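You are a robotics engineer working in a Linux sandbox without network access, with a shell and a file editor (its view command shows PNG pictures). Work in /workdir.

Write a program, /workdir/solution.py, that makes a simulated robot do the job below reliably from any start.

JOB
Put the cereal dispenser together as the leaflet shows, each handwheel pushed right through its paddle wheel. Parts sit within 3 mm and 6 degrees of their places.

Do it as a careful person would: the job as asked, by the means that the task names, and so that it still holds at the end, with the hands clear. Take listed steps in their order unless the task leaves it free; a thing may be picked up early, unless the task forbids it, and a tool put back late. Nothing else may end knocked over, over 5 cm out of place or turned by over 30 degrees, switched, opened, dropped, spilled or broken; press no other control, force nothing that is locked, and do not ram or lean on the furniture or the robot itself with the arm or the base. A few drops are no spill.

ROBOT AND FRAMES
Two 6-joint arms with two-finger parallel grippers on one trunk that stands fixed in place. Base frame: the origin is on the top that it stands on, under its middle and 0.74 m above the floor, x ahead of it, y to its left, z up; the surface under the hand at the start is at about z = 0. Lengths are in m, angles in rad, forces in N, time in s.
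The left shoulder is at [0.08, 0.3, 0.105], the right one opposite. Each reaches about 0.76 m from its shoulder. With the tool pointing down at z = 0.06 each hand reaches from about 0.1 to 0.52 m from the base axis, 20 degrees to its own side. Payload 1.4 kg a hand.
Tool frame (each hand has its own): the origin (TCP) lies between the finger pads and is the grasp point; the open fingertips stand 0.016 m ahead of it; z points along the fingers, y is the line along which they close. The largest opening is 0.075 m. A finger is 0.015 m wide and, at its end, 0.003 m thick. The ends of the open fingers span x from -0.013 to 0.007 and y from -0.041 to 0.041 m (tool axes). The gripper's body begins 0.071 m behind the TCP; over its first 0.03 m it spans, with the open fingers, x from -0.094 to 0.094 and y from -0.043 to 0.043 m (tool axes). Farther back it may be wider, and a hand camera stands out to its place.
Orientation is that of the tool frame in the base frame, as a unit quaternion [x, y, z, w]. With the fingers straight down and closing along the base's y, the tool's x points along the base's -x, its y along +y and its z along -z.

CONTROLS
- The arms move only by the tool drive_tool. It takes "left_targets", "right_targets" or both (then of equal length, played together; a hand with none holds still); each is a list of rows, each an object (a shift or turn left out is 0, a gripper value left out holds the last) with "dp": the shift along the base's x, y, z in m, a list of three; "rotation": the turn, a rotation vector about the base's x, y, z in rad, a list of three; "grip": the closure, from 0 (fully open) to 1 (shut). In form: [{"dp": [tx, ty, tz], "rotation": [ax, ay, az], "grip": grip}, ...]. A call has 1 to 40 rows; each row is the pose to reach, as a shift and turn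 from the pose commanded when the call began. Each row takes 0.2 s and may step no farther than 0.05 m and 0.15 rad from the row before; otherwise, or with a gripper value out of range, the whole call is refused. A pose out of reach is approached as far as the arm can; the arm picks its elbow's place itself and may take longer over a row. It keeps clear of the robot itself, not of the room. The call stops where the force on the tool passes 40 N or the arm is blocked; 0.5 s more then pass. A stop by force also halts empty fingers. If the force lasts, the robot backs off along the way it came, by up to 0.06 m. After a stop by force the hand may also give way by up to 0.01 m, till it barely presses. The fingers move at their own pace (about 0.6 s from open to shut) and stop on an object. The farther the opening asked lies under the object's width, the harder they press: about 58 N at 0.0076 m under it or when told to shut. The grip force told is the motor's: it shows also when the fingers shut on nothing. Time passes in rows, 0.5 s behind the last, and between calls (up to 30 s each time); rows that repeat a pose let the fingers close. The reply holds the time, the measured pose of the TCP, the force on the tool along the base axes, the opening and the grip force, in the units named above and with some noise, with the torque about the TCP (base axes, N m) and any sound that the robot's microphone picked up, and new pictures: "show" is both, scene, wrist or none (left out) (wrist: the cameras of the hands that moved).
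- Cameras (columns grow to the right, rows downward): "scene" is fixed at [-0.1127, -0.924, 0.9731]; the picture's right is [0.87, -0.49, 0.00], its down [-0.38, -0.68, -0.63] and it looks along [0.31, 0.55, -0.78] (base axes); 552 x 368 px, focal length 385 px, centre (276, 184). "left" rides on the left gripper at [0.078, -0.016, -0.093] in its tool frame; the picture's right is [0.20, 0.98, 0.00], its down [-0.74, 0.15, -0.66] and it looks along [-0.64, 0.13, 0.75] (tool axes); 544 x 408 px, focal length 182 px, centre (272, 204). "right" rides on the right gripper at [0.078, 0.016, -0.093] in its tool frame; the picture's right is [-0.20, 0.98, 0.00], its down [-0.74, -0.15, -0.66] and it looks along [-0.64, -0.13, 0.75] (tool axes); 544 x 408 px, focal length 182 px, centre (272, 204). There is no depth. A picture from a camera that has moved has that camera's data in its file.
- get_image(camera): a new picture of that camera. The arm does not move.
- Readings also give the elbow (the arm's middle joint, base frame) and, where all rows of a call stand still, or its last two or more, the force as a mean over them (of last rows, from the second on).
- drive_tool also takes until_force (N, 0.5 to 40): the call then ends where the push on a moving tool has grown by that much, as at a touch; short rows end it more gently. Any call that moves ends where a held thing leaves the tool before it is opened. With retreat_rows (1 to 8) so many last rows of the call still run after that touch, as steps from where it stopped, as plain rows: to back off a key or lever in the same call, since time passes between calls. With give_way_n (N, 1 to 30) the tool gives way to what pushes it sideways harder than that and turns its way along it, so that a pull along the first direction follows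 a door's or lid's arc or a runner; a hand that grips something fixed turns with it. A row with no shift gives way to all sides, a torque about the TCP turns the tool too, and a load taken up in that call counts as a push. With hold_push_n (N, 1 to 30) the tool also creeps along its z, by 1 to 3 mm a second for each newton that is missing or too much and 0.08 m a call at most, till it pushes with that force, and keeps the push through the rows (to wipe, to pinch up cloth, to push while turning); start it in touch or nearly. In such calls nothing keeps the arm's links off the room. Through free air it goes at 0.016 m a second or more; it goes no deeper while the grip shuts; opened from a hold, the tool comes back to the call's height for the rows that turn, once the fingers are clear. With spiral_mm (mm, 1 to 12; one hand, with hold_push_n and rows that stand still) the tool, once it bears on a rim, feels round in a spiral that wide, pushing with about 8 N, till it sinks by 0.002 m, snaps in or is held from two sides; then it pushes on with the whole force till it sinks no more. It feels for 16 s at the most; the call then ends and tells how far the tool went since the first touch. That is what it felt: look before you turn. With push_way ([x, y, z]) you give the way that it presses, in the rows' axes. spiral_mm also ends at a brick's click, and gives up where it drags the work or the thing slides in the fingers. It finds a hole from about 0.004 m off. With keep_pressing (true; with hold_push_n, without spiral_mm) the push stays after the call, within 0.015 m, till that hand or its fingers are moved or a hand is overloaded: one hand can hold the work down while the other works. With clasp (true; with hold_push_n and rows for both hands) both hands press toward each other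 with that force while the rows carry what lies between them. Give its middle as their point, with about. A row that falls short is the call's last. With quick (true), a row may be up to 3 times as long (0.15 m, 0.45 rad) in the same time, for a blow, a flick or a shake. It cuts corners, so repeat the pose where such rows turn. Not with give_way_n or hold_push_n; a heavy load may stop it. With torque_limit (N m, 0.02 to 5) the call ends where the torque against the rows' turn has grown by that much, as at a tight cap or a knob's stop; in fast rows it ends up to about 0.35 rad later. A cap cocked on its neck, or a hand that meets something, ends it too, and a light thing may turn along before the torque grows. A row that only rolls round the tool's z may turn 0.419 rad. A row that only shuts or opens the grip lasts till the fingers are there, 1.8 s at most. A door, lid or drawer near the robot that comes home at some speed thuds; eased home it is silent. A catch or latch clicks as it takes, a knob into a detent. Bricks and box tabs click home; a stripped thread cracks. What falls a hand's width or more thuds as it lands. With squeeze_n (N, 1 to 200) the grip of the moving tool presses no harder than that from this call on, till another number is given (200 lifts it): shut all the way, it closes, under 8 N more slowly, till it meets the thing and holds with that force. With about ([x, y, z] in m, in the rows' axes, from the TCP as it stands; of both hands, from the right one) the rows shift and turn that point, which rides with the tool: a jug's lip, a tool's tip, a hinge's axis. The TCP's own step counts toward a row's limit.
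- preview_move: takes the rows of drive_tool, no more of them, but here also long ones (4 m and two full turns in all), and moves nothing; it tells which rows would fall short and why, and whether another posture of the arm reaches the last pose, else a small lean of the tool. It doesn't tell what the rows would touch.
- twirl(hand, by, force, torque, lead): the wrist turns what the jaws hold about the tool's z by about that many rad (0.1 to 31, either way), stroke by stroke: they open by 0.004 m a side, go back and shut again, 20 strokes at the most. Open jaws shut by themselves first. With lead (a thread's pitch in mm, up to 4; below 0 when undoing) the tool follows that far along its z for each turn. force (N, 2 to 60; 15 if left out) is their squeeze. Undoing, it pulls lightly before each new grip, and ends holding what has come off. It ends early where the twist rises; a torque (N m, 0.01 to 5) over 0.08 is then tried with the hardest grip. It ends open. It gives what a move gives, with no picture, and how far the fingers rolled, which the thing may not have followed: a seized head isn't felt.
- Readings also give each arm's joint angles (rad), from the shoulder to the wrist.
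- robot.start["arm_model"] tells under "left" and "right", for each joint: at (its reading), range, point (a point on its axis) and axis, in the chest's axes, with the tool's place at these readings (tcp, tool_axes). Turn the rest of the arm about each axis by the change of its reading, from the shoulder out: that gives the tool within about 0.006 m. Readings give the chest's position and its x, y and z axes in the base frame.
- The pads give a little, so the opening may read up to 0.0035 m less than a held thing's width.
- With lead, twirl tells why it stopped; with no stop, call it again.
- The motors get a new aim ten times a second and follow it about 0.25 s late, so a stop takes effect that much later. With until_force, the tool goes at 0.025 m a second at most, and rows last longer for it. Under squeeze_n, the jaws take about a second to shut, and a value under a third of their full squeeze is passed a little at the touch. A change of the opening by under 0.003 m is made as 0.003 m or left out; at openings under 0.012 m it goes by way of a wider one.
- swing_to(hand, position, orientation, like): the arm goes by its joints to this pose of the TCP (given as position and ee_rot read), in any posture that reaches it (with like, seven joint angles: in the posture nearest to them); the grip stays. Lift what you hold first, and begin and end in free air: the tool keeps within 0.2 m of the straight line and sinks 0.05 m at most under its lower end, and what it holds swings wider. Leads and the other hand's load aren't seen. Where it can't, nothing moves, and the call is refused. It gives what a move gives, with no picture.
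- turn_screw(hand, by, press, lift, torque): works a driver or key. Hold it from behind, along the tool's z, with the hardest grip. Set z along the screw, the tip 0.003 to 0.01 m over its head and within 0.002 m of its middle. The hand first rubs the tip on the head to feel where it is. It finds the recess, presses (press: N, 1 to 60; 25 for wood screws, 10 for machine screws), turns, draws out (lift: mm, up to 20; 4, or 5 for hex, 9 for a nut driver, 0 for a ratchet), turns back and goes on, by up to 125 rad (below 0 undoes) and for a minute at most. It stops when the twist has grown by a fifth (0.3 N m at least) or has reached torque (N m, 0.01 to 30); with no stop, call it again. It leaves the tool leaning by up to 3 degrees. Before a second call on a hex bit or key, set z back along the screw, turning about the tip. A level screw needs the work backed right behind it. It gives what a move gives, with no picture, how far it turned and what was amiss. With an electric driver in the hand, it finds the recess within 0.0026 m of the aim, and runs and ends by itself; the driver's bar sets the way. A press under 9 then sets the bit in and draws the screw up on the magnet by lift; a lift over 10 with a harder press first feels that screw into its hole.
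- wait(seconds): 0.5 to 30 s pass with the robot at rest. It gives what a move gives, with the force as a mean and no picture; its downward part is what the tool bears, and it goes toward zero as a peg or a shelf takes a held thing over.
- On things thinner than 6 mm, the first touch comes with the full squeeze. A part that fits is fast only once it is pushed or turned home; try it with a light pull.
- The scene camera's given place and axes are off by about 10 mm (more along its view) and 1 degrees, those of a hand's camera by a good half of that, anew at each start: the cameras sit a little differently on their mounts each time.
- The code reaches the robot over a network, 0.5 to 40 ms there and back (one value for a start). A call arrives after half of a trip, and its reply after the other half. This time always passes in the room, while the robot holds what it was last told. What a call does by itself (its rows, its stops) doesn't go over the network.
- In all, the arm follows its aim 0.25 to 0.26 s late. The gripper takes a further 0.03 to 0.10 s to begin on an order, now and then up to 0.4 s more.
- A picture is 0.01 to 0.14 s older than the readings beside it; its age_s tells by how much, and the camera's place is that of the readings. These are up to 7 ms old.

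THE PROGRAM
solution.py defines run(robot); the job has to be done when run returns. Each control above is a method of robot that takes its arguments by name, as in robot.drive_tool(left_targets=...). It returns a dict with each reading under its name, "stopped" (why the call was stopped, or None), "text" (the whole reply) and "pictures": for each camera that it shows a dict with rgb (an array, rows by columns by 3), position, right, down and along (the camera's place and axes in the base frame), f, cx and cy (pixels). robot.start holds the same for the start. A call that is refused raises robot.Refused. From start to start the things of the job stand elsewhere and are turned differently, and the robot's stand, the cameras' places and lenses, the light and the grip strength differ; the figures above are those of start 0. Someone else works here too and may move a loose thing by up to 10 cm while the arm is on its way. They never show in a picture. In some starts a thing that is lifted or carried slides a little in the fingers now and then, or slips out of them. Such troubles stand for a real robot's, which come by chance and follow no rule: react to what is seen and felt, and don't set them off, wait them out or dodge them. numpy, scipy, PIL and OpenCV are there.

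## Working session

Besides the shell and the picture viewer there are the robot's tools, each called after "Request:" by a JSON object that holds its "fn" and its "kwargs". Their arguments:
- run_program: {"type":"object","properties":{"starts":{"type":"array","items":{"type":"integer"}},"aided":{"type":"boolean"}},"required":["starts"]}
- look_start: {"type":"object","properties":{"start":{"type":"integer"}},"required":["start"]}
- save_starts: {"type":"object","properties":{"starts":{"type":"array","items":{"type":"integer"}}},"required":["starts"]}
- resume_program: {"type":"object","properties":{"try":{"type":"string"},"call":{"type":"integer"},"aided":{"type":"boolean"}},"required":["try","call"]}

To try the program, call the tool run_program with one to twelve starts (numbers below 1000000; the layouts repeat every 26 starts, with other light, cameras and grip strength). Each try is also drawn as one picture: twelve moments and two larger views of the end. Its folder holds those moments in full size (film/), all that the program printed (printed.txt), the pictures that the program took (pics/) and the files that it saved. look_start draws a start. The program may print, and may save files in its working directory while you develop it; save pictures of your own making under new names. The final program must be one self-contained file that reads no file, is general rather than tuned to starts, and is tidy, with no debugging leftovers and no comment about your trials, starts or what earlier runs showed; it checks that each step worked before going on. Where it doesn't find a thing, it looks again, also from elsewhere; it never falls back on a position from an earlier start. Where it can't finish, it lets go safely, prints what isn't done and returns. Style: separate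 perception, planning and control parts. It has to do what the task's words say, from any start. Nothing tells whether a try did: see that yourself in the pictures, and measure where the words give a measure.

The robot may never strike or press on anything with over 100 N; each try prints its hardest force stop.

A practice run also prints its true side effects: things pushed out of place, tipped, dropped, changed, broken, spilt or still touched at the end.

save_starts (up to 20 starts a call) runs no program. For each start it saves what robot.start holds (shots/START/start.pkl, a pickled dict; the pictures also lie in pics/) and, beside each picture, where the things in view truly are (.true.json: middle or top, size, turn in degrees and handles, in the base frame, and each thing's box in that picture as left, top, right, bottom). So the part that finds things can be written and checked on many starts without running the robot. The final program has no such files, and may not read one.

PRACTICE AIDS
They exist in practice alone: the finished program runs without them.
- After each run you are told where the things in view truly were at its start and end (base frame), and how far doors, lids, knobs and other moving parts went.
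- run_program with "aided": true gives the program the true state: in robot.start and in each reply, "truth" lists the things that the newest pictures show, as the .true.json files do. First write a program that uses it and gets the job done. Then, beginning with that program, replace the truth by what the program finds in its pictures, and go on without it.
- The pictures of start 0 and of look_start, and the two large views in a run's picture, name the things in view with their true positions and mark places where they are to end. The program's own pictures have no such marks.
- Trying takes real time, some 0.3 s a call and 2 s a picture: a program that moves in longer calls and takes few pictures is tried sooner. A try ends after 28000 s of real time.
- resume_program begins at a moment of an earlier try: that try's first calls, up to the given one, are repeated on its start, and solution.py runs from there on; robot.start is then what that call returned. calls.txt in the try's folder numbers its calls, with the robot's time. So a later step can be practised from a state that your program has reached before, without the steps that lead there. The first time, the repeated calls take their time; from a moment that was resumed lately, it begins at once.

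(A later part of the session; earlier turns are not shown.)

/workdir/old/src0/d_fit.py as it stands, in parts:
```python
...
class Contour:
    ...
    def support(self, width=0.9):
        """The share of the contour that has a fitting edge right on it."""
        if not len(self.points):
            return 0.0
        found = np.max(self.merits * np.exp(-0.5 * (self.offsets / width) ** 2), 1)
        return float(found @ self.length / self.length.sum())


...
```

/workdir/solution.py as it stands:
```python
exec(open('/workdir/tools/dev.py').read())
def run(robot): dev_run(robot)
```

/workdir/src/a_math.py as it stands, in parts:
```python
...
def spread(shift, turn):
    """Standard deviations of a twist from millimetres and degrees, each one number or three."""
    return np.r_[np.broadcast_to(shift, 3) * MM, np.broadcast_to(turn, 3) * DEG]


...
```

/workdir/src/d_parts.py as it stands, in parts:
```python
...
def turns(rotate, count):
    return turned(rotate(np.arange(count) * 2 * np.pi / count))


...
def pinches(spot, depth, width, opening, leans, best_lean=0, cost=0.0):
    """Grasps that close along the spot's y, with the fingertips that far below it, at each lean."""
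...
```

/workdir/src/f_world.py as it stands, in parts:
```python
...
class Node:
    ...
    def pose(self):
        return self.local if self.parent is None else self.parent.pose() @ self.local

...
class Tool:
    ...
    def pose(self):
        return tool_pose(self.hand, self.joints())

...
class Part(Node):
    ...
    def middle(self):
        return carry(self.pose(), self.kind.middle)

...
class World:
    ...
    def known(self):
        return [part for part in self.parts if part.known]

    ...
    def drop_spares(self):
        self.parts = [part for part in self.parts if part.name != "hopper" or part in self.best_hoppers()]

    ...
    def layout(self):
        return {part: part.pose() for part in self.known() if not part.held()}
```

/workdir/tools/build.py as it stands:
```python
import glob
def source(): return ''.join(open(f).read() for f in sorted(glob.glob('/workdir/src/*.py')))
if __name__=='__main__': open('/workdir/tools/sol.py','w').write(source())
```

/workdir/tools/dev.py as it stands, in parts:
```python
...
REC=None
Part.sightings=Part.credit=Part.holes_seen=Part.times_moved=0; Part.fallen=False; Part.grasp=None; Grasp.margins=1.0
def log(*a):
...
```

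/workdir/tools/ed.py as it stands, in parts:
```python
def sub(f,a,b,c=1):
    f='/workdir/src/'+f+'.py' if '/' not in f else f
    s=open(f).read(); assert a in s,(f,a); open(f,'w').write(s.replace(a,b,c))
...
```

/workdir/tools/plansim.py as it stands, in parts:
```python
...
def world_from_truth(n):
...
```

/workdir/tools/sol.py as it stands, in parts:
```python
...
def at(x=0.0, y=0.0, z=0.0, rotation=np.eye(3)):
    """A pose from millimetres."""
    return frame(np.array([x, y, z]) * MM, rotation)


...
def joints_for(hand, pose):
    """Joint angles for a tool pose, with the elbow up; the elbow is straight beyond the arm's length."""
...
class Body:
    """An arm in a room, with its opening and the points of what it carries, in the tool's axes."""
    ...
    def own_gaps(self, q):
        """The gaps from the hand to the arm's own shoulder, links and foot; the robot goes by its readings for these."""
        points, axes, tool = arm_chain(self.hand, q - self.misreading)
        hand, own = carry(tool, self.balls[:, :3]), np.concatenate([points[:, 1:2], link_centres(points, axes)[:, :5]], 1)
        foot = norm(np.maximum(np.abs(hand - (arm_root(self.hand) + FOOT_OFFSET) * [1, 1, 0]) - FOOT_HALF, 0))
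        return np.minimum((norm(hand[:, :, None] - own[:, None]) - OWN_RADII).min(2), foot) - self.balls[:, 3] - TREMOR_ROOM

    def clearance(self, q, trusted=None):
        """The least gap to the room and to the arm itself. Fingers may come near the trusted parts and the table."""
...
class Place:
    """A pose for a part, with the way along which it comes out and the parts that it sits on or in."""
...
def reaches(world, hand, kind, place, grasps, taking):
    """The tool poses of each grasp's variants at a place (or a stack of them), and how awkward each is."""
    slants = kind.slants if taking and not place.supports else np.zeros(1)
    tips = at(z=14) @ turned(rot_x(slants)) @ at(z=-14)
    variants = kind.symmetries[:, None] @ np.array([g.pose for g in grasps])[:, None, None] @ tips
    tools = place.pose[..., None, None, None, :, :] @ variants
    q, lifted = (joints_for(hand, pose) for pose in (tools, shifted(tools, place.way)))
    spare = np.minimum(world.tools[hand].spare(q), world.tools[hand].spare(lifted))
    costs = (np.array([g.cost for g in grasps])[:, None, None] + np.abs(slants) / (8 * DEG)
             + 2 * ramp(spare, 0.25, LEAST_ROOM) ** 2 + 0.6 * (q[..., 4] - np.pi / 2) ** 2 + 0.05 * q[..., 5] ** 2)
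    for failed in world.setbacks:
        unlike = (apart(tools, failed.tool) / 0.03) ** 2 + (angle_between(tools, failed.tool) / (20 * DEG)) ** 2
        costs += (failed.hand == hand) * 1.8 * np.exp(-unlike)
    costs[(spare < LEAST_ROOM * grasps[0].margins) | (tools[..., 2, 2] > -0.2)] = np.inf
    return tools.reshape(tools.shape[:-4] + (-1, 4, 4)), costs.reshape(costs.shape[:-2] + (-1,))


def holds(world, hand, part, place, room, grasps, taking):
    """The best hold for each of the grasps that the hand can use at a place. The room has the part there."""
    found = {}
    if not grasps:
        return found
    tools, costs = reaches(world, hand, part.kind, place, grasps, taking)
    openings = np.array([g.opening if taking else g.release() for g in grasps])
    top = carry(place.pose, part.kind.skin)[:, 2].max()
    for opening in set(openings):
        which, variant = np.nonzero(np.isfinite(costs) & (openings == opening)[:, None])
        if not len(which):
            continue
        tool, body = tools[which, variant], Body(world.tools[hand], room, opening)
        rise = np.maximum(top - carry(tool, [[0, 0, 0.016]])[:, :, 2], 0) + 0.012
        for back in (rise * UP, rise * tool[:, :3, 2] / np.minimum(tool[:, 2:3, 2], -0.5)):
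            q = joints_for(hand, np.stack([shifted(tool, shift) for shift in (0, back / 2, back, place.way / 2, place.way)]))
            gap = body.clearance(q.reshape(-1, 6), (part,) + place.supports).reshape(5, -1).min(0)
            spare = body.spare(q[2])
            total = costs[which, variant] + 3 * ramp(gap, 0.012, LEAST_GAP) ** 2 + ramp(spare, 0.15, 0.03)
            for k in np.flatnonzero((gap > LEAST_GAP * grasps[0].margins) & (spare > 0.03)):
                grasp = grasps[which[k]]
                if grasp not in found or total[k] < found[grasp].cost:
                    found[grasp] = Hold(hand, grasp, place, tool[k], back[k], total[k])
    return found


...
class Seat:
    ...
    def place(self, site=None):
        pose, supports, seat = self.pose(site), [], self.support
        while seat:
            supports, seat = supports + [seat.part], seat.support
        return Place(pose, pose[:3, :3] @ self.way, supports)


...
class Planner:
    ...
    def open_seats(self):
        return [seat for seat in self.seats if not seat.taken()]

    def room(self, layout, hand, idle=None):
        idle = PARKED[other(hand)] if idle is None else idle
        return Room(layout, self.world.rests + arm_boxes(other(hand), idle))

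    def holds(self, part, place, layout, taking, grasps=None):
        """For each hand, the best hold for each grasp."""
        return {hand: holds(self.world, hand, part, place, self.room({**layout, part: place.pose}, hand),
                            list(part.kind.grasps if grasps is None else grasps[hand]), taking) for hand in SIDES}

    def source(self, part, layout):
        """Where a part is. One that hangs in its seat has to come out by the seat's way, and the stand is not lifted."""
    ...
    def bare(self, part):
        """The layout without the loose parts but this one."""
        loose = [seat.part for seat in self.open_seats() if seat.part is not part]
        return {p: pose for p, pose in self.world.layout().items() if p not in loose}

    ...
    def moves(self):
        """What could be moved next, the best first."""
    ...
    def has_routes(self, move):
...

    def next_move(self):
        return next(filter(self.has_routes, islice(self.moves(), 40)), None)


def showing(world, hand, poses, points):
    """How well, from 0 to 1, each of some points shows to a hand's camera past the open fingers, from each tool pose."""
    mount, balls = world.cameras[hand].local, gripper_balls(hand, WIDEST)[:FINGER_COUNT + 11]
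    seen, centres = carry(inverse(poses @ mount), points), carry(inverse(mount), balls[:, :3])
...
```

```bash
cd /workdir && cat src/d_parts.py src/f_world.py
```

```text
# ======================================================================================
# The parts: how they look, lie and may be held
# ======================================================================================

def turns(rotate, count):
    return turned(rotate(np.arange(count) * 2 * np.pi / count))


class Grasp:
    """The tool's pose in a part's axes, with the width gripped and the opening to come in with.

    A grasp that is only planned keeps the full margins; one that has been made needs just a share of them.
    """

    def __init__(self, pose, width, opening, cost=0.0, margins=1.0):
        self.pose, self.width, self.opening, self.cost, self.margins = pose, width, opening, cost, margins

    def release(self):
        return min(self.opening, self.width + 13 * MM)


def pinches(spot, depth, width, opening, leans, best_lean=0, cost=0.0):
    """Grasps that close along the spot's y, with the fingertips that far below it, at each lean."""
    tip = np.array([(6, 0, 16), (-3, 0, 16), (-11, 0, 11), (-29, 0, -11), (-65, 0, -51)])
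    found = []
    for lean in leans:
        rotation = rot_y(-lean * DEG) @ FINGERS_DOWN
        height = -depth - (tip @ rotation.T)[:, 2].min()
        back = -(rotation @ [-1, 0, 16 - min(depth / 2, 8)])[0]
        found.append(Grasp(spot @ at(back, 0, height, rotation), width * MM, opening * MM, cost + ((lean - best_lean) / 40) ** 2))
    return found


class Kind:
    """What alike parts share.

    Lies are the poses in which such a part rests on the table, and marks are spots of a known colour.
    The fingers may come at it slanted sideways by one of the slants; it then tips up as they close.
    """

    def __init__(self, shape, symmetries, lies, grasps, marks=None, slants=(0,)):
        self.shape, self.symmetries, self.lies, self.grasps = shape, symmetries, lies, grasps
        self.slants, self.skin = np.array(slants) * DEG, shape.skin()
        corners = shape.triangles.reshape(-1, 3)
        self.middle = (corners.min(0) + corners.max(0)) / 2
        self.radius = norm(corners - self.middle).max()
        self.marks = marks or [(shape.colour, self.middle)]


ACROSS = turned(rot_z(np.pi / 2))
WINDOW_X, PIN_X, HOLE_Z = 60, 128, 51


def stand_kind():
    s = Shape("steel")
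    s.block(139.7, 62.1, 3.7, 16, bevel=2.8)
    s.keep_clear(140, 62, 0, 20)
    for side in (-1, 1):
        s.block(8.6, 29, 16, 109.4, at(side * PIN_X), caps=(0, 1), unseen=(0,), bevel=0.8)
        s.loft([(circle(4.9, 12), 109.4), (circle(4.9, 12), 130)], at(side * PIN_X), caps=(0, 1), round_sides=True,
               unseen=(0,), bevel=2)
        s.block(89.4, 1.35, 16, 19.8, at(0, side * 43), caps=(0, 1))
        s.block(1.35, 29.4, 16, 19.8, at(side * 103), caps=(0, 1))
        s.block(27.9, 6.3, 5.1, 16.15, at(side * WINDOW_X, -56), colour="green" if side > 0 else "orange")
        s.keep_clear(8.5, 28.5, 18, 110, side * PIN_X)
        s.keep_clear(5, 5, 110, 130, side * PIN_X)
    grasps = [g for side in (-1, 1) for turn in turns(rot_z, 2)
              for g in pinches(at(side * PIN_X, 0, 109.5) @ ACROSS @ turn, 35, 17.2, 45, range(-30, 51, 10))]
    marks = [("orange", np.array([-WINDOW_X, -56, 16]) * MM), ("green", np.array([WINDOW_X, -56, 16]) * MM)]
    return Kind(s, turns(rot_z, 1), [at()], grasps, marks)


def tray_kind():
    s = Shape("black")
    outer, inner = square(100, 39.9, 7.1), square(97.6, 37.5, 4.7)
    s.loft([(outer, 0), (outer, 20), (inner, 20), (inner, 2.5)], round_sides=True, soft=(0, 1, 2), unseen=(3,), bevel=(7.5, 1.1, 1.1, 0))
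    s.keep_clear(100, 40, 0, 2.5)
    s.keep_walls_clear(100, 40, 2.5, 20)
    grasps = [g for turn in turns(rot_z, 2) for x in (0, -15, 15, -45, 45)
              for g in pinches(at(x, 38.8, 20) @ turn, 12.5, 2.5, 30, range(-40, 41, 10), 0, (x / 30) ** 2)]
    grasps += [g for turn in turns(rot_z, 2)
               for g in pinches(at(98.5, 0, 20) @ ACROSS @ turn, 12.5, 2.5, 30, range(-30, 41, 10), 0, 1.5)]
    return Kind(s, turns(rot_z, 2), [at()], grasps, slants=(0, -8, 8, -16, 16))


def bridge_kind():
    s = Shape("black")
    edge = [(-140, -22), (-96, -22), (-96, -36), (-24, -36), (-24, -18), (24, -18), (24, -36), (96, -36), (96, -22), (140, -22)]
    outline = np.array(edge + [(-x, -y) for x, y in edge])
    s.loft([(outline, -5.8), (outline, 5.8)], solid=False)
    for facing in (-1, 1):
        s.plate(24, 18, 6 * facing, facing=facing)
        for side in (-1, 1):
            s.plate(22, 22, 6 * facing, at(side * 118), facing)
            s.mark(circle(5.5, 12), at(side * PIN_X, 0, 6 * facing, rot_x((1 - facing) * np.pi / 2)))
            for bar in (-1, 1):
                s.plate(36, 6.9, 6 * facing, at(side * WINDOW_X, bar * 29.1), facing)
                s.plate(6.9, 22.2, 6 * facing, at(side * WINDOW_X + bar * 29.1), facing)
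    for side in (-1, 1):
        s.loft([(square(22.2, 22.2), 5.8), (square(22.2, 22.2), -5.8)], at(side * WINDOW_X), caps=(1, -1), solid=False)
        s.keep_clear(36, 36, -6, 6, side * WINDOW_X)
        s.keep_clear(22, 22, -6, 6, side * 118)
    s.keep_clear(24, 18, -6, 6)
    symmetries = np.concatenate([turns(rot_z, 2), turns(rot_z, 2) @ turned(rot_x(np.pi))])
    return Kind(s, symmetries, [at(z=6)], pinches(at(z=6), 10.5, 36, 58, range(-30, 31, 10), -10),
                slants=(0, -6, 6, -12, 12))


def chute_kind():
    s = Shape("white")
    outer, inner, spout, bore = square(29, 29, 3.7), square(25.9, 25.9, 0.5), square(20.4, 20.4, 1), square(17.5, 17.5, 0.5)
    s.loft([(spout, 0), (spout, 16), (outer, 16), (outer, 66), (inner, 66), (inner, 26), (bore, 16), (bore, 0)],
           caps=(0, 0), round_sides=True, unseen=(1, 5, 6))
    for side in (-1, 1):
        s.mark(circle(4.5, 12), at(0, side * 29, HOLE_Z, rot_x(-side * np.pi / 2)))
    s.keep_walls_clear(29, 29, 16, 66)
    s.keep_clear(21, 21, 0, 16)
    grasps = [g for turn in turns(rot_z, 4)[:2] for g in pinches(at(z=66) @ turn, 22, 58, 75, range(-30, 41, 10), 5)]
    return Kind(s, turns(rot_z, 2), [at()], grasps)


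def paddle_kind():
    s = Shape("red")
    s.loft([(circle(7.3, 12), -25.3), (circle(7.3, 12), 25.3)], ALONG_Y, round_sides=True)
    for turn in turns(rot_z, 6):
        s.block(6.75, 1.1, -19.25, 19.25, ALONG_Y @ turn @ at(14.05))
    for side in (-1, 1):
        s.mark(circle(4.4, 12), at(0, side * 25.3, 0, rot_x(-side * np.pi / 2)))
    s.keep_clear(12, 25, -19, 19)
    s.keep_clear(21, 19, -3, 3)
    symmetries = np.concatenate([turns(rot_y, 6), turns(rot_y, 6) @ turned(rot_z(np.pi))])
    return Kind(s, symmetries, [at(z=18.7)], pinches(at(z=18.5) @ ACROSS, 11, 22.7, 40, range(-20, 31, 10), 0))


def handwheel_kind(colour):
    s = Shape(colour)
    s.loft([(circle(17), -42.3), (circle(17), -21.4)], ALONG_Y, round_sides=True, bevel=2.6)
    s.loft([(circle(7, 12), -21.4), (circle(7, 12), -18.7)], ALONG_Y, caps=(0, 1), round_sides=True, unseen=(0,))
    s.loft([(circle(4.07, 12), -18.7), (circle(4.07, 12), 39), (circle(2.7, 12), 42.5)], ALONG_Y, caps=(0, 1),
           round_sides=True, soft=(1, 2), colour="steel")
    s.keep_clear(15, 11, -15, 15, 0, -32)
    s.keep_clear(4, 32, -4, 4, 0, 10.5)
    grasps = [g for turn in turns(rot_z, 2)
              for g in pinches(at(0, -34, 5) @ ACROSS @ turn, 11, 34.4, 56, range(-30, 51, 10), 0)]
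    return Kind(s, turns(rot_y, 24), [at(z=17)], grasps, [(colour, np.array([0, -32, 0]) * MM)])


def hopper_kind():
    s = Shape("haze", clear=True)
    s.loft([(square(half, half), z) for half, z in ((25.5, 0), (25.5, 11.8), (47.5, 39.5), (47.5, 130), (44.6, 130))], caps=(0, 0))
    s.keep_walls_clear(47.5, 47.5, 30, 130)
    s.keep_clear(28, 28, 0, 30)
    grasps = [g for turn in turns(rot_z, 2) for g in pinches(at(0, 46, 130) @ turn, 24, 2, 30, range(-50, 51, 10), 20)]
    return Kind(s, turns(rot_z, 4), [at()], grasps)


def lid_kind(colour):
    s = Shape(colour)
    plug = square(43.7, 43.7, 3.4)
    s.loft([(plug, 0), (plug, 8.4)], round_sides=True, unseen=(1,), bevel=(1.8, 0))
    s.block(48.3, 48.3, 8.4, 11.1, bevel=0.3)
    s.loft([(circle(9.2), 11.1), (circle(9.5), 23.5), (circle(11.8), 28.2), (circle(11.8), 32)], caps=(0, 1), round_sides=True,
           soft=(1, 2), bevel=(0, 0, 0, 0.8))
    s.keep_clear(48.5, 48.5, 0, 10)
    s.keep_clear(9, 9, 10, 32)
    grasps = [g for turn in turns(rot_z, 24)[:6] for g in pinches(at(z=32) @ turn, 17, 22, 48, range(-50, 51, 10), 20)]
    return Kind(s, turns(rot_z, 4), [at()], grasps, [(colour, np.array([0, 0, 11]) * MM)])


def finger_shape(hand, opening):
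    """The fingers as their camera sees them; the carriage and the body only hide."""
    s, half = Shape("finger"), opening / MM / 2
    for side in (-1, 1):
        root = -67 if side == -SIDES[hand] else -61.5
        rings = [(np.array([(6, 0.3), (6, thick), (6 - wide, thick), (6 - wide, hollow)]) + [0, half], z)
                 for z, wide, thick, hollow in ((root, 85, 23.3, 3.2), (-50.5, 71, 23.8, 3.2), (-10.6, 35.4, 7.3, 0.8),
                                                (11, 16.7, 3.3, 0), (16, 8.9, 2.4, -0.2))]
        s.loft([((ring * [1, side])[::side], z) for ring, z in rings], round_sides=True, soft=(4,), unseen=(0, 1, 2, 3))
    count = len(s.edges)
    s.block(8, 20, -80, -60.5, at(-2, -SIDES[hand] * (half - 17)))
    s.block(20, 14, -80, -60, at(-70, SIDES[hand] * (half + 10)))
    s.block(47, 49, -100, -70, at(-44))
    s.edges, s.outline_only = s.edges[:count], s.outline_only[:count]
    return s


# ======================================================================================
# Perception: what is believed about the arms, the cameras and the parts (a Kalman filter)
# ======================================================================================

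class Belief:
    """The joint covariance of the errors of everything that is estimated."""

    def __init__(self):
        self.covariance, self.members = np.zeros((0, 0)), []

    def enrol(self, member, deviations):
        start = len(self.covariance)
        self.covariance = np.pad(self.covariance, (0, len(deviations)))
        self.members.append(member)
        slots = slice(start, len(self.covariance))
        self.covariance[slots, slots] = np.diag(deviations ** 2)
        return slots

    def change(self, slots, mapping, added):
        self.covariance[slots] = mapping @ self.covariance[slots]
        self.covariance[:, slots] = self.covariance[:, slots] @ mapping.T
        self.covariance[slots, slots] += added

    def doubt(self, twists, floor):
        return twists @ self.covariance @ twists.T + np.diag(floor ** 2)

    def learn(self, twists, fit, floor):
        weights, pull = fit.likelihood()
        gain = self.covariance @ twists.T @ np.linalg.inv(np.eye(6) + weights @ self.doubt(twists, floor))
        self.covariance -= gain @ weights @ twists @ self.covariance
        self.covariance = (self.covariance + self.covariance.T) / 2
        change = gain @ pull
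        for member in self.members:
            member.correct(change[member.slots])


class Node:
    """A pose that is estimated relative to its parent, or to the robot's base if it has none."""

    def __init__(self, belief, parent, local, deviations):
        self.belief, self.parent, self.local = belief, parent, local
        self.slots = belief.enrol(self, deviations)

    def pose(self):
        return self.local if self.parent is None else self.parent.pose() @ self.local

    def twists(self):
        """The twist of this pose, in its own axes, for each of the belief's errors."""
        if self.parent is None:
            out = np.zeros((6, len(self.belief.covariance)))
        else:
            out = adjoint(inverse(self.local)) @ self.parent.twists()
        out[:, self.slots] += np.eye(6)
        return out

    def correct(self, change):
        self.local = nudged(self.local, change)

    def looseness(self, deviations):
        """The covariance of a doubt given in the parent's axes; what a tool holds turns about the fingers."""
        back = inverse(self.local)
        root = adjoint(back if isinstance(self.parent, Tool) else turned(back[:3, :3])) * deviations
        return root @ root.T

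    def loosen(self, deviations, kept=1.0):
        self.belief.change(self.slots, kept * np.eye(6), self.looseness(deviations))

    def put(self, parent, local, deviations):
        self.parent, self.local = parent, local
        self.loosen(deviations, kept=0.0)


class Tool:
    """Where a tool truly is: its joints read wrong by a fixed part and by one that changes with posture."""

    FIXED = np.array([1.5, 1.5, 1.5, 1.8, 1.8, 2.5]) * DEG
    CHANGING = np.array([0.2, 0.3, 0.3, 0.35, 0.35, 0.35]) * DEG

    def __init__(self, belief, hand, q, opening):
        self.belief, self.hand, self.q, self.opening = belief, hand, q, opening
        self.errors = np.zeros(12)
        self.slots = belief.enrol(self, np.r_[self.FIXED, self.CHANGING])

    def misreading(self):
        return self.errors[:6] + self.errors[6:]

    def joints(self):
        return self.q + self.misreading()

    def pose(self):
        return tool_pose(self.hand, self.joints())

    def spare(self, q):
        """The joints' room in a true posture; their stops go by the readings."""
        return joint_room(q - self.misreading())

    def twists(self):
        out = np.zeros((6, len(self.belief.covariance)))
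        out[:, self.slots] = np.tile(jacobian(self.hand, self.joints(), self.pose()), 2)
        return out

    def correct(self, change):
        self.errors += change

    def moved(self, q, opening):
        kept = np.exp(-min(0.02, 4 * norm(q - self.q)) - norm(q - self.q) / 1.2)
        self.errors[6:] *= kept
        changing = slice(self.slots.start + 6, self.slots.stop)
        self.belief.change(changing, kept * np.eye(6), np.diag(self.CHANGING ** 2 * (1 - kept ** 2)))
        self.q, self.opening = q, opening


class Part(Node):
    """A part of the dispenser. Its parent is the tool that holds it or the part that it sits on."""

    def __init__(self, belief, name, kind):
        super().__init__(belief, None, at(), np.zeros(6))
        self.name, self.kind, self.known = name, kind, False
        self.misses = self.sightings = self.credit = self.holes_seen = self.times_moved = 0
        self.grasp, self.fallen = None, False

    def held(self):
        return isinstance(self.parent, Tool)

    def seated(self):
        return isinstance(self.parent, Part)

    def middle(self):
        return carry(self.pose(), self.kind.middle)

    def lay(self, pose, shift, turn):
        """Believes the part to lie on the table, within that many millimetres and degrees."""
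        self.put(None, pose, spread((shift, shift, 0.3), (0.3, 0.3, turn)))
        self.known, self.misses = True, 0

    def unseat(self):
        """Believes the part to hang loosely where it is."""
        self.put(None, self.pose(), spread(2, 2))

    def lose(self):
        """Believes the part to have fallen from where it was."""
        self.put(None, self.pose(), spread(50, 30))
        self.known, self.fallen = False, True

    def relabel(self, pose, wanted):
        """Takes that one of its alike orientations which brings the pose nearest to the wanted one."""
        self.turn_axes(self.kind.symmetries[np.argmin(angle_between(pose @ self.kind.symmetries, wanted))])

    def turn_axes(self, turn):
        self.local = self.local @ turn
        self.belief.change(self.slots, adjoint(inverse(turn)), 0.0)

    def overlaps(self, other):
        points = carry(inverse(other.pose()) @ self.pose(), self.kind.skin)
        low, high = other.kind.skin.min(0) + 4 * MM, other.kind.skin.max(0) - 4 * MM
        return np.mean(np.all((points > low - [0, 0, 0.01]) & (points < high), 1)) > 0.12


def joints_read(reply, hand):
    """The posture as the motors read it; the tool's pose tells it more steadily than the joints' angles."""
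    return joints_for(hand, frame(reply[hand + "_position"], Rotation.from_quat(reply[hand + "_ee_rot"]).as_matrix()))


SPARE_HOPPERS = 2


class World:
    """Everything that is believed. At first it has room for more hoppers than there are, as they are easily mistaken."""

    def __init__(self, start):
        self.belief = Belief()
        self.tools = {hand: Tool(self.belief, hand, joints_read(start, hand), start[hand + "_finger_gap"]) for hand in SIDES}
        self.cameras = {"scene": Node(self.belief, None, View(start["pictures"]["scene"]).told_pose, spread((9, 9, 15), 1.0))}
        for hand, tool in self.tools.items():
            mount = inverse(tool.pose()) @ View(start["pictures"][hand]).told_pose
            self.cameras[hand] = Node(self.belief, tool, mount, spread((4.5, 4.5, 7), 0.55))
        chute, paddle, hopper = chute_kind(), paddle_kind(), hopper_kind()
        kinds = [("stand", stand_kind()), ("tray", tray_kind()), ("bridge", bridge_kind())]
        for colour in ("orange", "green"):
            kinds += [("chute", chute), ("paddle wheel", paddle), ("hopper", hopper),
                      (colour + " handwheel", handwheel_kind(colour)), (colour + " lid", lid_kind(colour))]
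        self.parts = [Part(self.belief, name, kind) for name, kind in kinds + SPARE_HOPPERS * [("hopper", hopper)]]
        self.rests, self.setbacks, self.bare_spots = [], [], []

    def note(self, reply):
        for hand, tool in self.tools.items():
            tool.moved(joints_read(reply, hand), reply[hand + "_finger_gap"])

    def named(self, name):
        return [part for part in self.parts if part.name == name]

    def known(self):
        return [part for part in self.parts if part.known]

    def held(self):
        return [part for part in self.parts if part.held()]

    def forget(self, part):
        """Notes that a hand's camera has not found a part where it was believed to lie."""
        part.known = False
        self.bare_spots.append((part.kind, part.pose()))

    def drop_doubles(self):
        """Where two alike parts are believed to lie in one place, one of them has yet to be found."""
        for pair in combinations([part for part in self.known() if part.parent is None], 2):
            if pair[0].kind is pair[1].kind and norm(pair[0].middle() - pair[1].middle()) < 0.6 * pair[0].kind.radius:
                min(pair, key=lambda part: part.credit).known = False

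    def best_hoppers(self):
        return sorted(self.named("hopper"), key=lambda part: -part.credit * part.known)[:2]

    def drop_spares(self):
        self.parts = [part for part in self.parts if part.name != "hopper" or part in self.best_hoppers()]

    def missing(self):
        """The parts whose places are not known for sure."""
        parts = [part for part in self.parts if part.name != "hopper"] + self.best_hoppers()
        return [part for part in parts if not part.known or part.misses and part.parent is None or part.sightings < 1 + part.kind.shape.clear]

    def layout(self):
        return {part: part.pose() for part in self.known() if not part.held()}
```

```bash
cd /workdir && export OMP_NUM_THREADS=1 OPENBLAS_NUM_THREADS=1 && python3 tools/build.py && ls shots | sort -n | tr '\n' ' '; echo; (timeout 560 python3 tools/plansim.py 0 2 5 7 10 11 > /tmp/ps1.txt 2>&1 &  timeout 560 python3 tools/plansim.py 20 25 1 3 6 8 > /tmp/ps2.txt 2>&1; wait); cat /tmp/ps1.txt /tmp/ps2.txt
```

```text
0 1 2 3 5 6 7 8 9 10 11 12 13 14 15 16 17 18 19 20 21 22 23 24 25 
0 (0.27,-0.31,-90): st>(31,-34)R0 trR3 br>(16,14)L8 brR3 chR0 chR1 pwR2 pwR2 ohL1 ghR1 hoR1 ho>(12,-64)R4 hoR1 olR3 glR3 12s
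2 (0.22,-0.21,-90): br>(30,26)L8 ho>(10,12)R5 st>(28,-12)R0 trR1 brL3 chR2 ch>(22,-38)R1 chR0 pw>(12,-12)L3 pwR2 pwR2 oh>(22,28)L3 ohL0 ghR2 hoR1 hoR1 olL3 glR3 15s
5 (0.24,-0.31,-87): br>(16,14)L8 ch>(10,-58)R1 st>(31,-34)R0 trR1 brR3 chR0 chR0 pwR2 pwR2 ohL1 ghR1 hoR1 hoR2 olR3 glR3 11s
7 (0.19,-0.20,-91): ho>(10,12)R5 ho>(10,-50)R3 st>(29,-18)R0 trR1 ol>(12,-9)L5 br>(34,15)L7 brR3 chR1 ch>(44,-38)R1 chR0 pw>(24,5)L3 pwR2 pwR1 oh>(20,3)L3 ohL0 ghR4 hoR1 hoR1 olR3 glR3 24s
10 incomplete ['chute', 'paddle wheel']
11 incomplete ['paddle wheel']
20 incomplete ['chute']
25 (0.28,-0.30,-80): st>(32,-30)R0 trR2 br>(14,14)L9 brR4 chR1 STUCK at chute 11s
1 (0.26,-0.20,-81): st>(29,-18)R0 trR1 ch>(28,-42)R2 br>(12,-2)L7 brR2 chR0 chR0 pwR3 pwR1 ohL1 ghR2 hoR2 hoR2 olR3 glR2 13s
3 (0.24,-0.20,-84): pw>(16,-46)R2 ho>(44,-72)R5 st>(29,-16)R0 trR1 ol>(12,-12)L5 br>(34,15)L8 brR3 chR1 chR0 pwR2 pwR1 ohL1 ghR1 hoR1 hoR1 olR3 glR3 19s
6 (0.27,-0.30,-99): ho>(10,9)R4 st>(34,-28)R0 trR3 br>(20,24)L12 brR6 chR0 chR0 pw>(18,-4)R2 pwR1 pwR1 oh>(24,-6)L2 ohL1 ghR1 hoR1 hoR1 olR3 glR3 18s
8 (0.23,-0.20,-80): ho>(42,-70)R3 st>(31,-20)R0 trR1 ch>(44,-40)R2 br>(12,-2)L7 brR2 chR0 chR0 pwR2 pwR1 ohL1 ghR2 hoR1 hoR1 olR3 glR3 16s
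```

```bash
cd /workdir && export OMP_NUM_THREADS=1 OPENBLAS_NUM_THREADS=1 && cat src/j_room.py && cat > /tmp/s25.py <<'E'
exec(open('/workdir/tools/plansim.py').read().split("if __name__")[0])
W=world_from_truth(25); W.drop_spares()
for p in W.known(): print(p.name,(p.middle()/MM).round(), round(np.degrees(np.arctan2(p.pose()[1,0],p.pose()[0,0]))))
E
python3 /tmp/s25.py
```

```text
# ======================================================================================
# Planning: keeping clear of the room
# ======================================================================================

FIXTURES = [(at(0, 0, 55), (48, 48, 55)), (at(-45, 0, 250), (45, 30, 150)),
            (at(60, 300, 10), (36, 100, 10)), (at(60, -300, 10), (36, 100, 10)),
            (at(470, 100, 0, rot_y(25 * DEG)) @ at(50, 0, 150), (50, 350, 150))]
FAR_ENOUGH, FINGER_TRUST, TREMOR_ROOM, OVERHEAD = 0.06, 6 * MM, 3 * MM, 0.165
FOOT_OFFSET, FOOT_HALF = np.array([0.007, 0, 0]), np.array([0.029, 0.109, 0.062])
OWN_RADII = np.r_[0.047, LINK_RADII[:5] - 4 * MM]
LEVERS = np.array([0.5, 0.5, 0.4, 0.3, 0.25, 0.15])


class Room:
    """Boxes around the fixtures, the parts of a layout and the arm that rests."""

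    def __init__(self, layout, extras):
        boxes = [(pose, np.array(half) * MM, None) for pose, half in FIXTURES + extras]
        boxes += [(pose @ frame(centre), half, part) for part, pose in layout.items() for centre, half in part.kind.shape.boxes]
        poses, self.halves, self.owners = (np.array(column) for column in zip(*boxes))
        self.centres, self.axes = poses[:, :3, 3], poses[:, :3, :3]
        self.reach = (np.abs(self.axes) @ self.halves[..., None])[..., 0] + FAR_ENOUGH

    def gaps(self, points, trusted=()):
        """Each point's distance from the nearest box; the trusted parts count as a little farther off."""
        flat = points.reshape(-1, 3)
        near = np.all((self.centres + self.reach > flat.min(0)) & (self.centres - self.reach < flat.max(0)), 1)
        axes = self.axes[near].transpose(2, 0, 1)
        local = axes.astype(np.float32) @ flat.T.astype(np.float32) - np.sum(axes * self.centres[near], 2, np.float32)[..., None]
        outside = np.maximum(np.abs(local) - self.halves[near].T[..., None].astype(np.float32), 0)
        distances = np.sqrt(np.sum(outside * outside, 0))
        distances[[owner in trusted for owner in self.owners[near]]] += FINGER_TRUST
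        return distances.min(0, initial=1.0).reshape(points.shape[:-1])

    def floor_gaps(self, points, below=0.14, cell=4 * MM):
        """Each point's distance, as seen from above, from the boxes that begin below that height."""
        free = np.ones(np.ceil((TABLE_HIGH - TABLE_LOW) / cell).astype(int)[::-1], np.uint8)
        signs = np.stack(np.meshgrid(*3 * [(-1, 1)]), -1).reshape(-1, 3)
        for centre, axes, half in zip(self.centres, self.axes, self.halves):
            corners = centre + signs * half @ axes.T
            if corners[:, 2].min() < below:
                cv2.fillConvexPoly(free, cv2.convexHull(np.round((corners[:, :2] - TABLE_LOW) / cell).astype(np.int32)), 0)
        gaps = cv2.distanceTransform(np.pad(free[1:-1, 1:-1], 1), cv2.DIST_L2, 5) * cell
        cells = np.clip(np.round((points[..., :2] - TABLE_LOW) / cell).astype(int), 0, np.array(free.shape[::-1]) - 1)
        return gaps[cells[..., 1], cells[..., 0]]


class Body:
    """An arm in a room, with its opening and the points of what it carries, in the tool's axes."""

    def __init__(self, tool, room, opening, load=np.zeros((0, 3))):
        self.hand, self.spare, self.room, self.laden = tool.hand, tool.spare, room, len(load) > 0
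        self.misreading = tool.misreading()
        self.balls = np.concatenate([gripper_balls(tool.hand, opening), np.c_[load, np.full(len(load), 2 * MM)]])

    def own_gaps(self, q):
        """The gaps from the hand to the arm's own shoulder, links and foot; the robot goes by its readings for these."""
        points, axes, tool = arm_chain(self.hand, q - self.misreading)
        hand, own = carry(tool, self.balls[:, :3]), np.concatenate([points[:, 1:2], link_centres(points, axes)[:, :5]], 1)
        foot = norm(np.maximum(np.abs(hand - (arm_root(self.hand) + FOOT_OFFSET) * [1, 1, 0]) - FOOT_HALF, 0))
        return np.minimum((norm(hand[:, :, None] - own[:, None]) - OWN_RADII).min(2), foot) - self.balls[:, 3] - TREMOR_ROOM

    def clearance(self, q, trusted=None):
        """The least gap to the room and to the arm itself. Fingers may come near the trusted parts and the table."""
        points, axes, tool = arm_chain(self.hand, q)
        hand, radii = carry(tool, self.balls[:, :3]), self.balls[:, 3]
        fingers, rest = hand[:, :FINGER_COUNT], hand[:, FINGER_COUNT:]
        credit = 0.0 if trusted is None else FINGER_TRUST
        gaps = [np.minimum(self.room.gaps(fingers, trusted or ()), fingers[..., 2] + credit) - radii[:FINGER_COUNT],
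                np.minimum(self.room.gaps(rest), rest[..., 2]) - radii[FINGER_COUNT:],
                self.room.gaps(link_centres(points, axes)) - LINK_RADII, self.own_gaps(q)]
        return np.minimum(np.concatenate(gaps, 1).min(1), FAR_ENOUGH)


def posture(hand, azimuth, radius, height, pitch):
    """Joint angles that put the tool that far from the shoulder's axis and over the table, leaning outward."""
    pose = frame(arm_root(hand) * [1, 1, 0], rot_z(azimuth)) @ frame(np.stack([radius, 0 * radius, height], -1), rot_y(-pitch) @ FINGERS_DOWN)
    return joints_for(hand, pose)


def arm_boxes(hand, q):
    """Boxes, as (pose, half sizes in millimetres), around an arm; the robot wants much room at its links."""
    points, axes, tool = arm_chain(hand, q)
    boxes = [(frame(centre), 3 * [radius / MM + 45 - 15 * (k < 3)]) for k, (centre, radius) in enumerate(zip(link_centres(points, axes), LINK_RADII))]
    return boxes + [(frame(arm_root(hand) - 0.03 * UP), (48, 48, 78)), (tool @ at(6, 0, -115), (103, 50, 50)),
                    (tool @ at(-30, 0, -26), (45, 50, 42))]


def between(start, end, spacing):
    shares = np.linspace(0, 1, int(np.abs(end - start) @ LEVERS / spacing) + 2)
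    return start + shares[:, None] * (end - start)


def dense(path, spacing):
    return np.concatenate([between(a, b, spacing)[:-1] for a, b in zip(path, path[1:])] + [path[-1:]])


class Route:
    """Finds a way between two postures. An empty hand keeps over the height of all loose things where it can."""

    def __init__(self, body, start, goal):
        self.body, self.ends, self.climb = body, np.array([start, goal]), 0.0
        self.end_gaps, self.end_tools = body.clearance(self.ends), tool_pose(body.hand, self.ends)

    def lay_nodes(self):
        """Postures near each end, and travelling postures in between."""
        body, tools = self.body, self.end_tools
        nearby = [shifted(tool, height * way) for tool in tools for way in (UP, -tool[:3, 2])
                  for height in (0.015, 0.03, 0.05, 0.08, 0.11)]
        random = np.random.default_rng(0)
        for tool in tools:
            sizes = random.uniform(0.1, 1, (130, 1))
            shifts = sizes * (0.13 * UP + 0.05 * random.normal(size=(130, 3)))
            twists = Rotation.from_rotvec(sizes * 0.25 * random.normal(size=(130, 3))).as_matrix()
            nearby += list(frame(tool[:3, 3] + shifts, twists @ tool[:3, :3]))
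        radius, height, pitch = np.meshgrid(np.arange(0.13, 0.42, 0.07), np.arange(0.07, 0.45, 0.06), np.arange(0, 61, 20) * DEG)
        levels = posture(body.hand, 0.0, radius.ravel(), height.ravel(), pitch.ravel())
        nodes, groups = [joints_for(body.hand, np.array(nearby))], [-1 - np.arange(len(nearby))]
        for heading in self.ends[:, 0]:
            for roll in self.ends[:, 5]:
                nodes.append(np.c_[np.full(len(levels), heading), levels[:, 1:5], np.full(len(levels), roll)])
                groups.append(np.arange(len(levels)))
        usable = body.spare(np.concatenate(nodes)) > 0.07
        self.nodes, self.groups = np.concatenate(nodes)[usable], np.concatenate(groups)[usable]

    def slack(self, q, margin):
        """The clearance beyond the margin, which shrinks toward the two ends."""
        travel = np.abs(q[:, None] - self.ends) @ LEVERS
        gaps = self.body.clearance(q) - np.minimum((self.end_gaps - 3 * MM + 0.06 * travel).min(1), margin)
        places, ends = tool_pose(self.body.hand, q)[:, :3, 3], self.end_tools[:, :3, 3]
        lowest = (ends[:, 2] - 0.05 + self.climb * norm(places[:, None, :2] - ends[:, :2])).min(1)
        return np.minimum(gaps, places[:, 2] - np.minimum(lowest, OVERHEAD))

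    def is_straight(self, margin):
        return self.passable(*self.ends, margin)

    def passable(self, a, b, margin):
        q = between(a, b, 0.015)
        return all(len(part) == 0 or self.slack(part, margin).min() >= 0 for part in (q[2::4], q))

    def search(self, margin, patience=120):
        clear = self.slack(self.nodes, margin) >= 0
        nodes, groups = np.concatenate([self.ends, self.nodes[clear]]), np.r_[-1000, -1001, self.groups[clear]]
        places = tool_pose(self.body.hand, nodes)[:, :3, 3]
        lengths = norm((nodes[:, None] - nodes) * LEVERS) + norm(places[:, None] - places)
        linked = (np.argsort(np.argsort(lengths, 1), 1) < 12) | (groups[:, None] == groups)
        lengths, checked = (lengths + 0.01) * (linked | linked.T), set()
        for _ in range(patience):
            before = dijkstra(csr_matrix(lengths), indices=1, return_predecessors=True)[1]
            if before[0] < 0:
                break
            path = [0]
            while path[-1] != 1:
                path.append(before[path[-1]])
            failed = [(a, b) for a, b in zip(path, path[1:])
                      if (a, b) not in checked and not self.passable(nodes[a], nodes[b], margin)]
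            if not failed:
                return self.shortened(list(nodes[path]), margin)
            checked.update(zip(path, path[1:]))
            for a, b in failed:
                lengths[a, b] = lengths[b, a] = 0
        return None

    def shortened(self, path, margin):
        for k in range(len(path) - 2):
            for skip in range(len(path) - 1, k + 1, -1):
                if self.passable(path[k], path[skip], margin):
                    del path[k + 1:skip]
                    break

    def find(self):
        self.lay_nodes()
        for self.climb, margin in ((1.4, 0.028), (0.0, 0.028), (0.0, 0.018), (0.0, 0.01), (0.0, 0.006))[self.body.laden:]:
            path = self.ends if self.is_straight(margin) else self.search(margin)
            if path is not None:
                return path
        return None
stand [ 278. -298.   67.] -80
tray [ 226. -789.   10.] 25
bridge [313. 207.   6.] -10
chute [193. -93.  33.] -123
paddle wheel [201.  -1.  19.] -100
hopper [359. -78.  65.] -99
orange handwheel [217.  62.  17.] -90
orange lid [353.  71.  16.] -95
chute [ 146. -367.   33.] -87
paddle wheel [ 130. -580.   19.] -54
hopper [ 319. -521.   65.] -96
green handwheel [ 217. -662.   17.] -90
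green lid [ 417. -656.   16.] -115
```

```bash
cd /workdir && export OMP_NUM_THREADS=1 OPENBLAS_NUM_THREADS=1 && cat > /tmp/s25.py <<'E'
exec(open('/workdir/tools/plansim.py').read().split("if __name__")[0])
W=world_from_truth(25); W.drop_spares()
P=Planner(W)
for h in SIDES: W.tools[h].q=PARKED[h].copy()
while True:
    mv=P.next_move()
    if mv is None: break
    if mv.seat: mv.part.put(mv.seat.support.part,mv.seat.local,spread(1,1))
    else: mv.part.lay(mv.put.place.pose,1,1)
    mv.part.times_moved+=1
s=P.open_seats()[0]; print(s.part.name,s.part.middle())
L=W.layout()
print('takes',{h:[round(x.cost,1) for x in v.values()] for h,v in P.holds(s.part,P.source(s.part,L),L,True).items()})
b=P.bare(s.part)
print('takes bare',{h:[round(x.cost,1) for x in v.values()] for h,v in P.holds(s.part,P.source(s.part,b),b,True).items()})
print('puts',{h:[round(x.cost,1) for x in v.values()] for h,v in P.holds(s.part,s.place(),L,False).items()})
ms=list(P.moves()); print(len(ms),[(m.part.name,round(m.cost,1),P.has_routes(m)) for m in ms])
t,c=reaches(W,'right',s.part.kind,Place(s.part.pose()),s.part.kind.grasps,True)
print(c.round(1))
body=Body(W.tools['right'],P.room(L,'right'),0.075)
q=joints_for('right',t.reshape(-1,4,4)); ok=np.isfinite(c.ravel())
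print((body.own_gaps(q[ok]).min(1)/MM).round(1)); print((body.clearance(q[ok],(s.part,))/MM).round(1))
E
python3 /tmp/s25.py; grep -n "MOVE" runs/030_start25*/log.txt | cut -c1-150 | head
```

```text
chute [ 0.15 -0.37  0.03]
takes {'right': [], 'left': []}
takes bare {'right': [], 'left': []}
puts {'right': [np.float64(4.4), np.float64(2.0), np.float64(0.2), np.float64(0.4), np.float64(0.8)], 'left': []}
0 []
[[1.9 2.4]
 [0.9 1.9]
 [0.3 1.5]
 [0.  1.7]
 [0.1 inf]
 [0.4 inf]
 [1.1 inf]
 [inf inf]
 [2.  inf]
 [0.9 2.5]
 [0.3 1.9]
 [0.  inf]
 [0.  inf]
 [0.4 inf]
 [1.3 inf]
 [2.6 inf]]
[  1.2 -33.    1.1 -44.3   2.6 -49.4   1.4 -43.5  -7.4 -15.2 -20.7   2.2  -0.7 -45.9   0.4 -50.4   4.6  -0.8  -9.2 -15.1 -24.6]
[  1.2 -33.    1.1 -44.3   2.6 -49.4   1.4 -43.5  -7.4 -15.2 -20.7  -5.5  -0.7 -45.9   0.4 -50.4   4.6  -0.8  -9.2 -15.1 -24.6]
13: 19    34 MOVE stand right 0.2 [ 0.33 -0.3 ] [ 32.  -9. 119.  59.  93.  22.] [ 26.   1. 109.  59.  93.  18.] plan 6s
29: 47    80 MOVE tray right 2.5 seat [-71.  40.  71.  60.  79. -95.] [ -2.   8. 113.  56. 100.  83.] plan 5s
101: 94   190 MOVE tray right 0.3 seat [ -3.   9. 108.  62.  99.  82.] [  1. -11. 131.  56.  80. -93.] plan 0s
132:116   235 MOVE tray right 4.6 seat [  0. -17. 136.  51.  78. -95.] [  0. -16. 138.  48.  78. -95.] plan 0s
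141:124   245 MOVE tray right 4.6 seat [  0. -18. 136.  51.  78. -95.] [ -2.  16. 105.  65. 101.  84.] plan 1s
180:149   301 MOVE bridge left 8.6 [0.12 0.14] [ 17.  22. 104.  62.  88.   7.] [ 50.  -6. 137.  54.  82.  49.] plan 1s
196:168   334 MOVE bridge right 3.3 seat [73. 48. 63. 71. 80. 73.] [ 15.  -2. 107.  75.  99. -80.] plan 1s
237:200   411 MOVE chute right 0.5 seat [ 62.  -4. 121.  63. 109.  94.] [ 13. -11. 104.  66.  92.   7.] plan 0s
266:225   457 MOVE chute right 1.4 [ 0.18 -0.48] [-27. -29. 140.  67.  90. -30.] [-62.  -3. 121.  60.  90.  28.] plan 0s
275:234   470 MOVE chute right 3.2 [ 0.18 -0.48] [-27. -29. 140.  67.  90. -30.] [-62.  -3. 121.  60.  90.  28.] plan 0s
```

```bash
cd /workdir && export OMP_NUM_THREADS=1 OPENBLAS_NUM_THREADS=1 && cat > /tmp/e.py <<'E'
exec(open('/workdir/tools/ed.py').read())
sub('d_parts','''    grasps = [g for turn in turns(rot_z, 4)[:2] for g in pinches(at(z=66) @ turn, 22, 58, 75, range(-30, 41, 10), 5)]
''','''    grasps = [g for turn in turns(rot_z, 4)[:2] for g in pinches(at(z=66) @ turn, 22, 58, 75, range(-30, 41, 10), 5)]
    grasps += [g for turn in turns(rot_z, 4)[:2] for flip in turns(rot_z, 2)
               for g in pinches(turn @ at(0, 27.5, 66) @ flip, 14, 3.1, 28, range(-20, 21, 10), 0, 2.0)]
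''')
sub('k_plan','LEAST_ROOM * grasps[0].margins)','LEAST_ROOM * min(grasps[0].margins, world.caution))')
sub('k_plan','LEAST_GAP * grasps[0].margins)','LEAST_GAP * min(grasps[0].margins, world.caution))')
sub('k_plan','''    def next_move(self):
        return next(filter(self.has_routes, islice(self.moves(), 40)), None)
''','''    def next_move(self):
        """The best move that the arms find their way for; with none at the usual margins, narrower ones are tried."""
        for self.world.caution in (1.0, 0.45):
            for move in filter(self.has_routes, islice(self.moves(), 40)):
                return move
        return None
''')
sub('f_world','''        self.rests, self.setbacks, self.bare_spots = [], [], []
''','''        self.rests, self.setbacks, self.bare_spots, self.caution = [], [], [], 1.0
''')
E
cat tools/ed.py; python3 /tmp/e.py; python3 tools/build.py; sed -i 's/^Part.sightings=/World.caution=1.0; Part.sightings=/' tools/dev.py; (timeout 560 python3 tools/plansim.py 25 9 12 13 14 15 16 > /tmp/ps1.txt 2>&1 &  timeout 560 python3 tools/plansim.py 17 18 19 21 22 23 24 > /tmp/ps2.txt 2>&1; wait); cat /tmp/ps1.txt /tmp/ps2.txt
```

```text
def sub(f,a,b,c=1):
    f='/workdir/src/'+f+'.py' if '/' not in f else f
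    s=open(f).read(); assert a in s,(f,a); open(f,'w').write(s.replace(a,b,c))
def cut(f,a,b,new):
    """replace from the start of a up to (not including) b"""
    f='/workdir/src/'+f+'.py'; s=open(f).read(); i=s.index(a); j=s.index(b,i+1) if b else len(s); open(f,'w').write(s[:i]+new+s[j:])
25 (0.28,-0.30,-80): st>(32,-30)R0 trR2 br>(14,14)L9 brR4 chR1 chR5 pwR1 pwR2 ohL1 ghR1 hoR1 hoR1 olR3 glR2 13s
9 (0.28,-0.30,-83): ho>(10,9)R4 st>(32,-30)R0 trR2 br>(20,24)L13 brR7 chR0 chR1 pwR1 pwR2 oh>(20,-6)L2 ohL0 ghR1 hoR1 hoR2 olR3 glR3 16s
12 (0.28,-0.20,-81): ch>(10,-12)R4 st>(31,-20)L2 trR1 ch>(10,-62)R3 ch>(22,-68)R2 br>(16,-4)L7 brR2 chR0 chR0 pwR2 pwR1 ohL1 ghR2 hoR2 hoR1 olR3 glR3 19s
13 (0.27,-0.20,-77): st>(31,-20)R0 trR1 br>(12,9)L9 brR3 chR2 chR5 pw>(14,0)L2 pwR1 pwR1 ohL1 ghR2 hoR1 hoR1 olR3 glR2 17s
14 (0.26,-0.30,-97): ch>(10,-50)R1 ho>(10,-74)R4 st>(32,-28)R0 trR2 brR8 chR0 chR0 pwR2 pwR1 ohL1 ghR2 hoR1 hoR2 olR3 glR3 11s
15 (0.24,-0.30,-87): ho>(10,9)R4 st>(32,-24)R0 trR2 brR9 chR1 chR0 pwR2 pwR1 oh>(22,-4)L2 ohL1 ghR1 hoR1 hoR1 olR3 glR3 14s
16 (0.23,-0.29,-86): br>(16,14)L8 ho>(10,-62)R4 ho>(42,-78)R6 st>(32,-32)R0 trR2 brR3 chR0 chR1 pw>(20,-4)R2 pwR1 pw>(22,-54)R2 pwR1 ohL2 ho>(16,-4)R3 ghR1 hoR1 hoR2 olR3 glR3 18s
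17 (0.24,-0.30,-94): ch>(10,-50)R1 st>(32,-28)R0 trR1 br>(16,14)L8 brR3 chR0 chR0 pwR2 pwR1 ohL1 ghR2 hoR2 hoR1 olR3 glR3 13s
18 (0.20,-0.20,-98): ho>(10,-68)R4 ho>(10,-54)R4 st>(32,-22)R0 trR1 br>(12,2)L7 brR2 chR1 chR3 pwR2 ho>(26,-68)R2 pw>(20,-44)R2 pwR1 ohL1 ghR1 hoR1 hoR1 olR3 glR2 18s
19 (0.22,-0.19,-88): ho>(10,-50)R4 st>(31,-16)R0 trR1 br>(14,-12)L8 brR2 chR0 chR0 pwR3 pwR1 ohL1 ghR4 hoR2 hoR1 olR3 glR3 14s
21 (0.24,-0.20,-85): ch>(24,-44)R1 ol>(40,-68)R6 br>(32,12)L7 st>(29,-16)R0 trR1 brR3 chR1 chR0 pwR2 pwR1 ohL1 ghR1 hoL2 hoR1 olR3 glR3 13s
22 (0.20,-0.19,-87): ho>(10,-68)R4 st>(29,-18)R0 trR1 br>(12,-2)L7 brR2 chL2 chR2 pwR2 pwR2 ohL1 ghR2 hoR1 hoR1 olR3 glR3 14s
23 (0.20,-0.20,-84): ho>(16,-68)R4 ho>(10,-52)R4 st>(31,-20)R0 trR1 br>(12,9)L8 brR3 chR0 chR2 pw>(16,0)R2 pwR1 pwR1 ohL1 gh>(22,-44)R4 ghR1 hoR2 hoR1 olR3 glR3 22s
24 (0.28,-0.20,-84): st>(31,-20)L2 trR1 ch>(10,-62)R3 br>(14,-8)L7 brR2 chR0 chR5 pwR2 ho>(26,-68)R3 pwR1 ohL1 ghR2 hoR2 hoR1 olR3 glR3 21s
```

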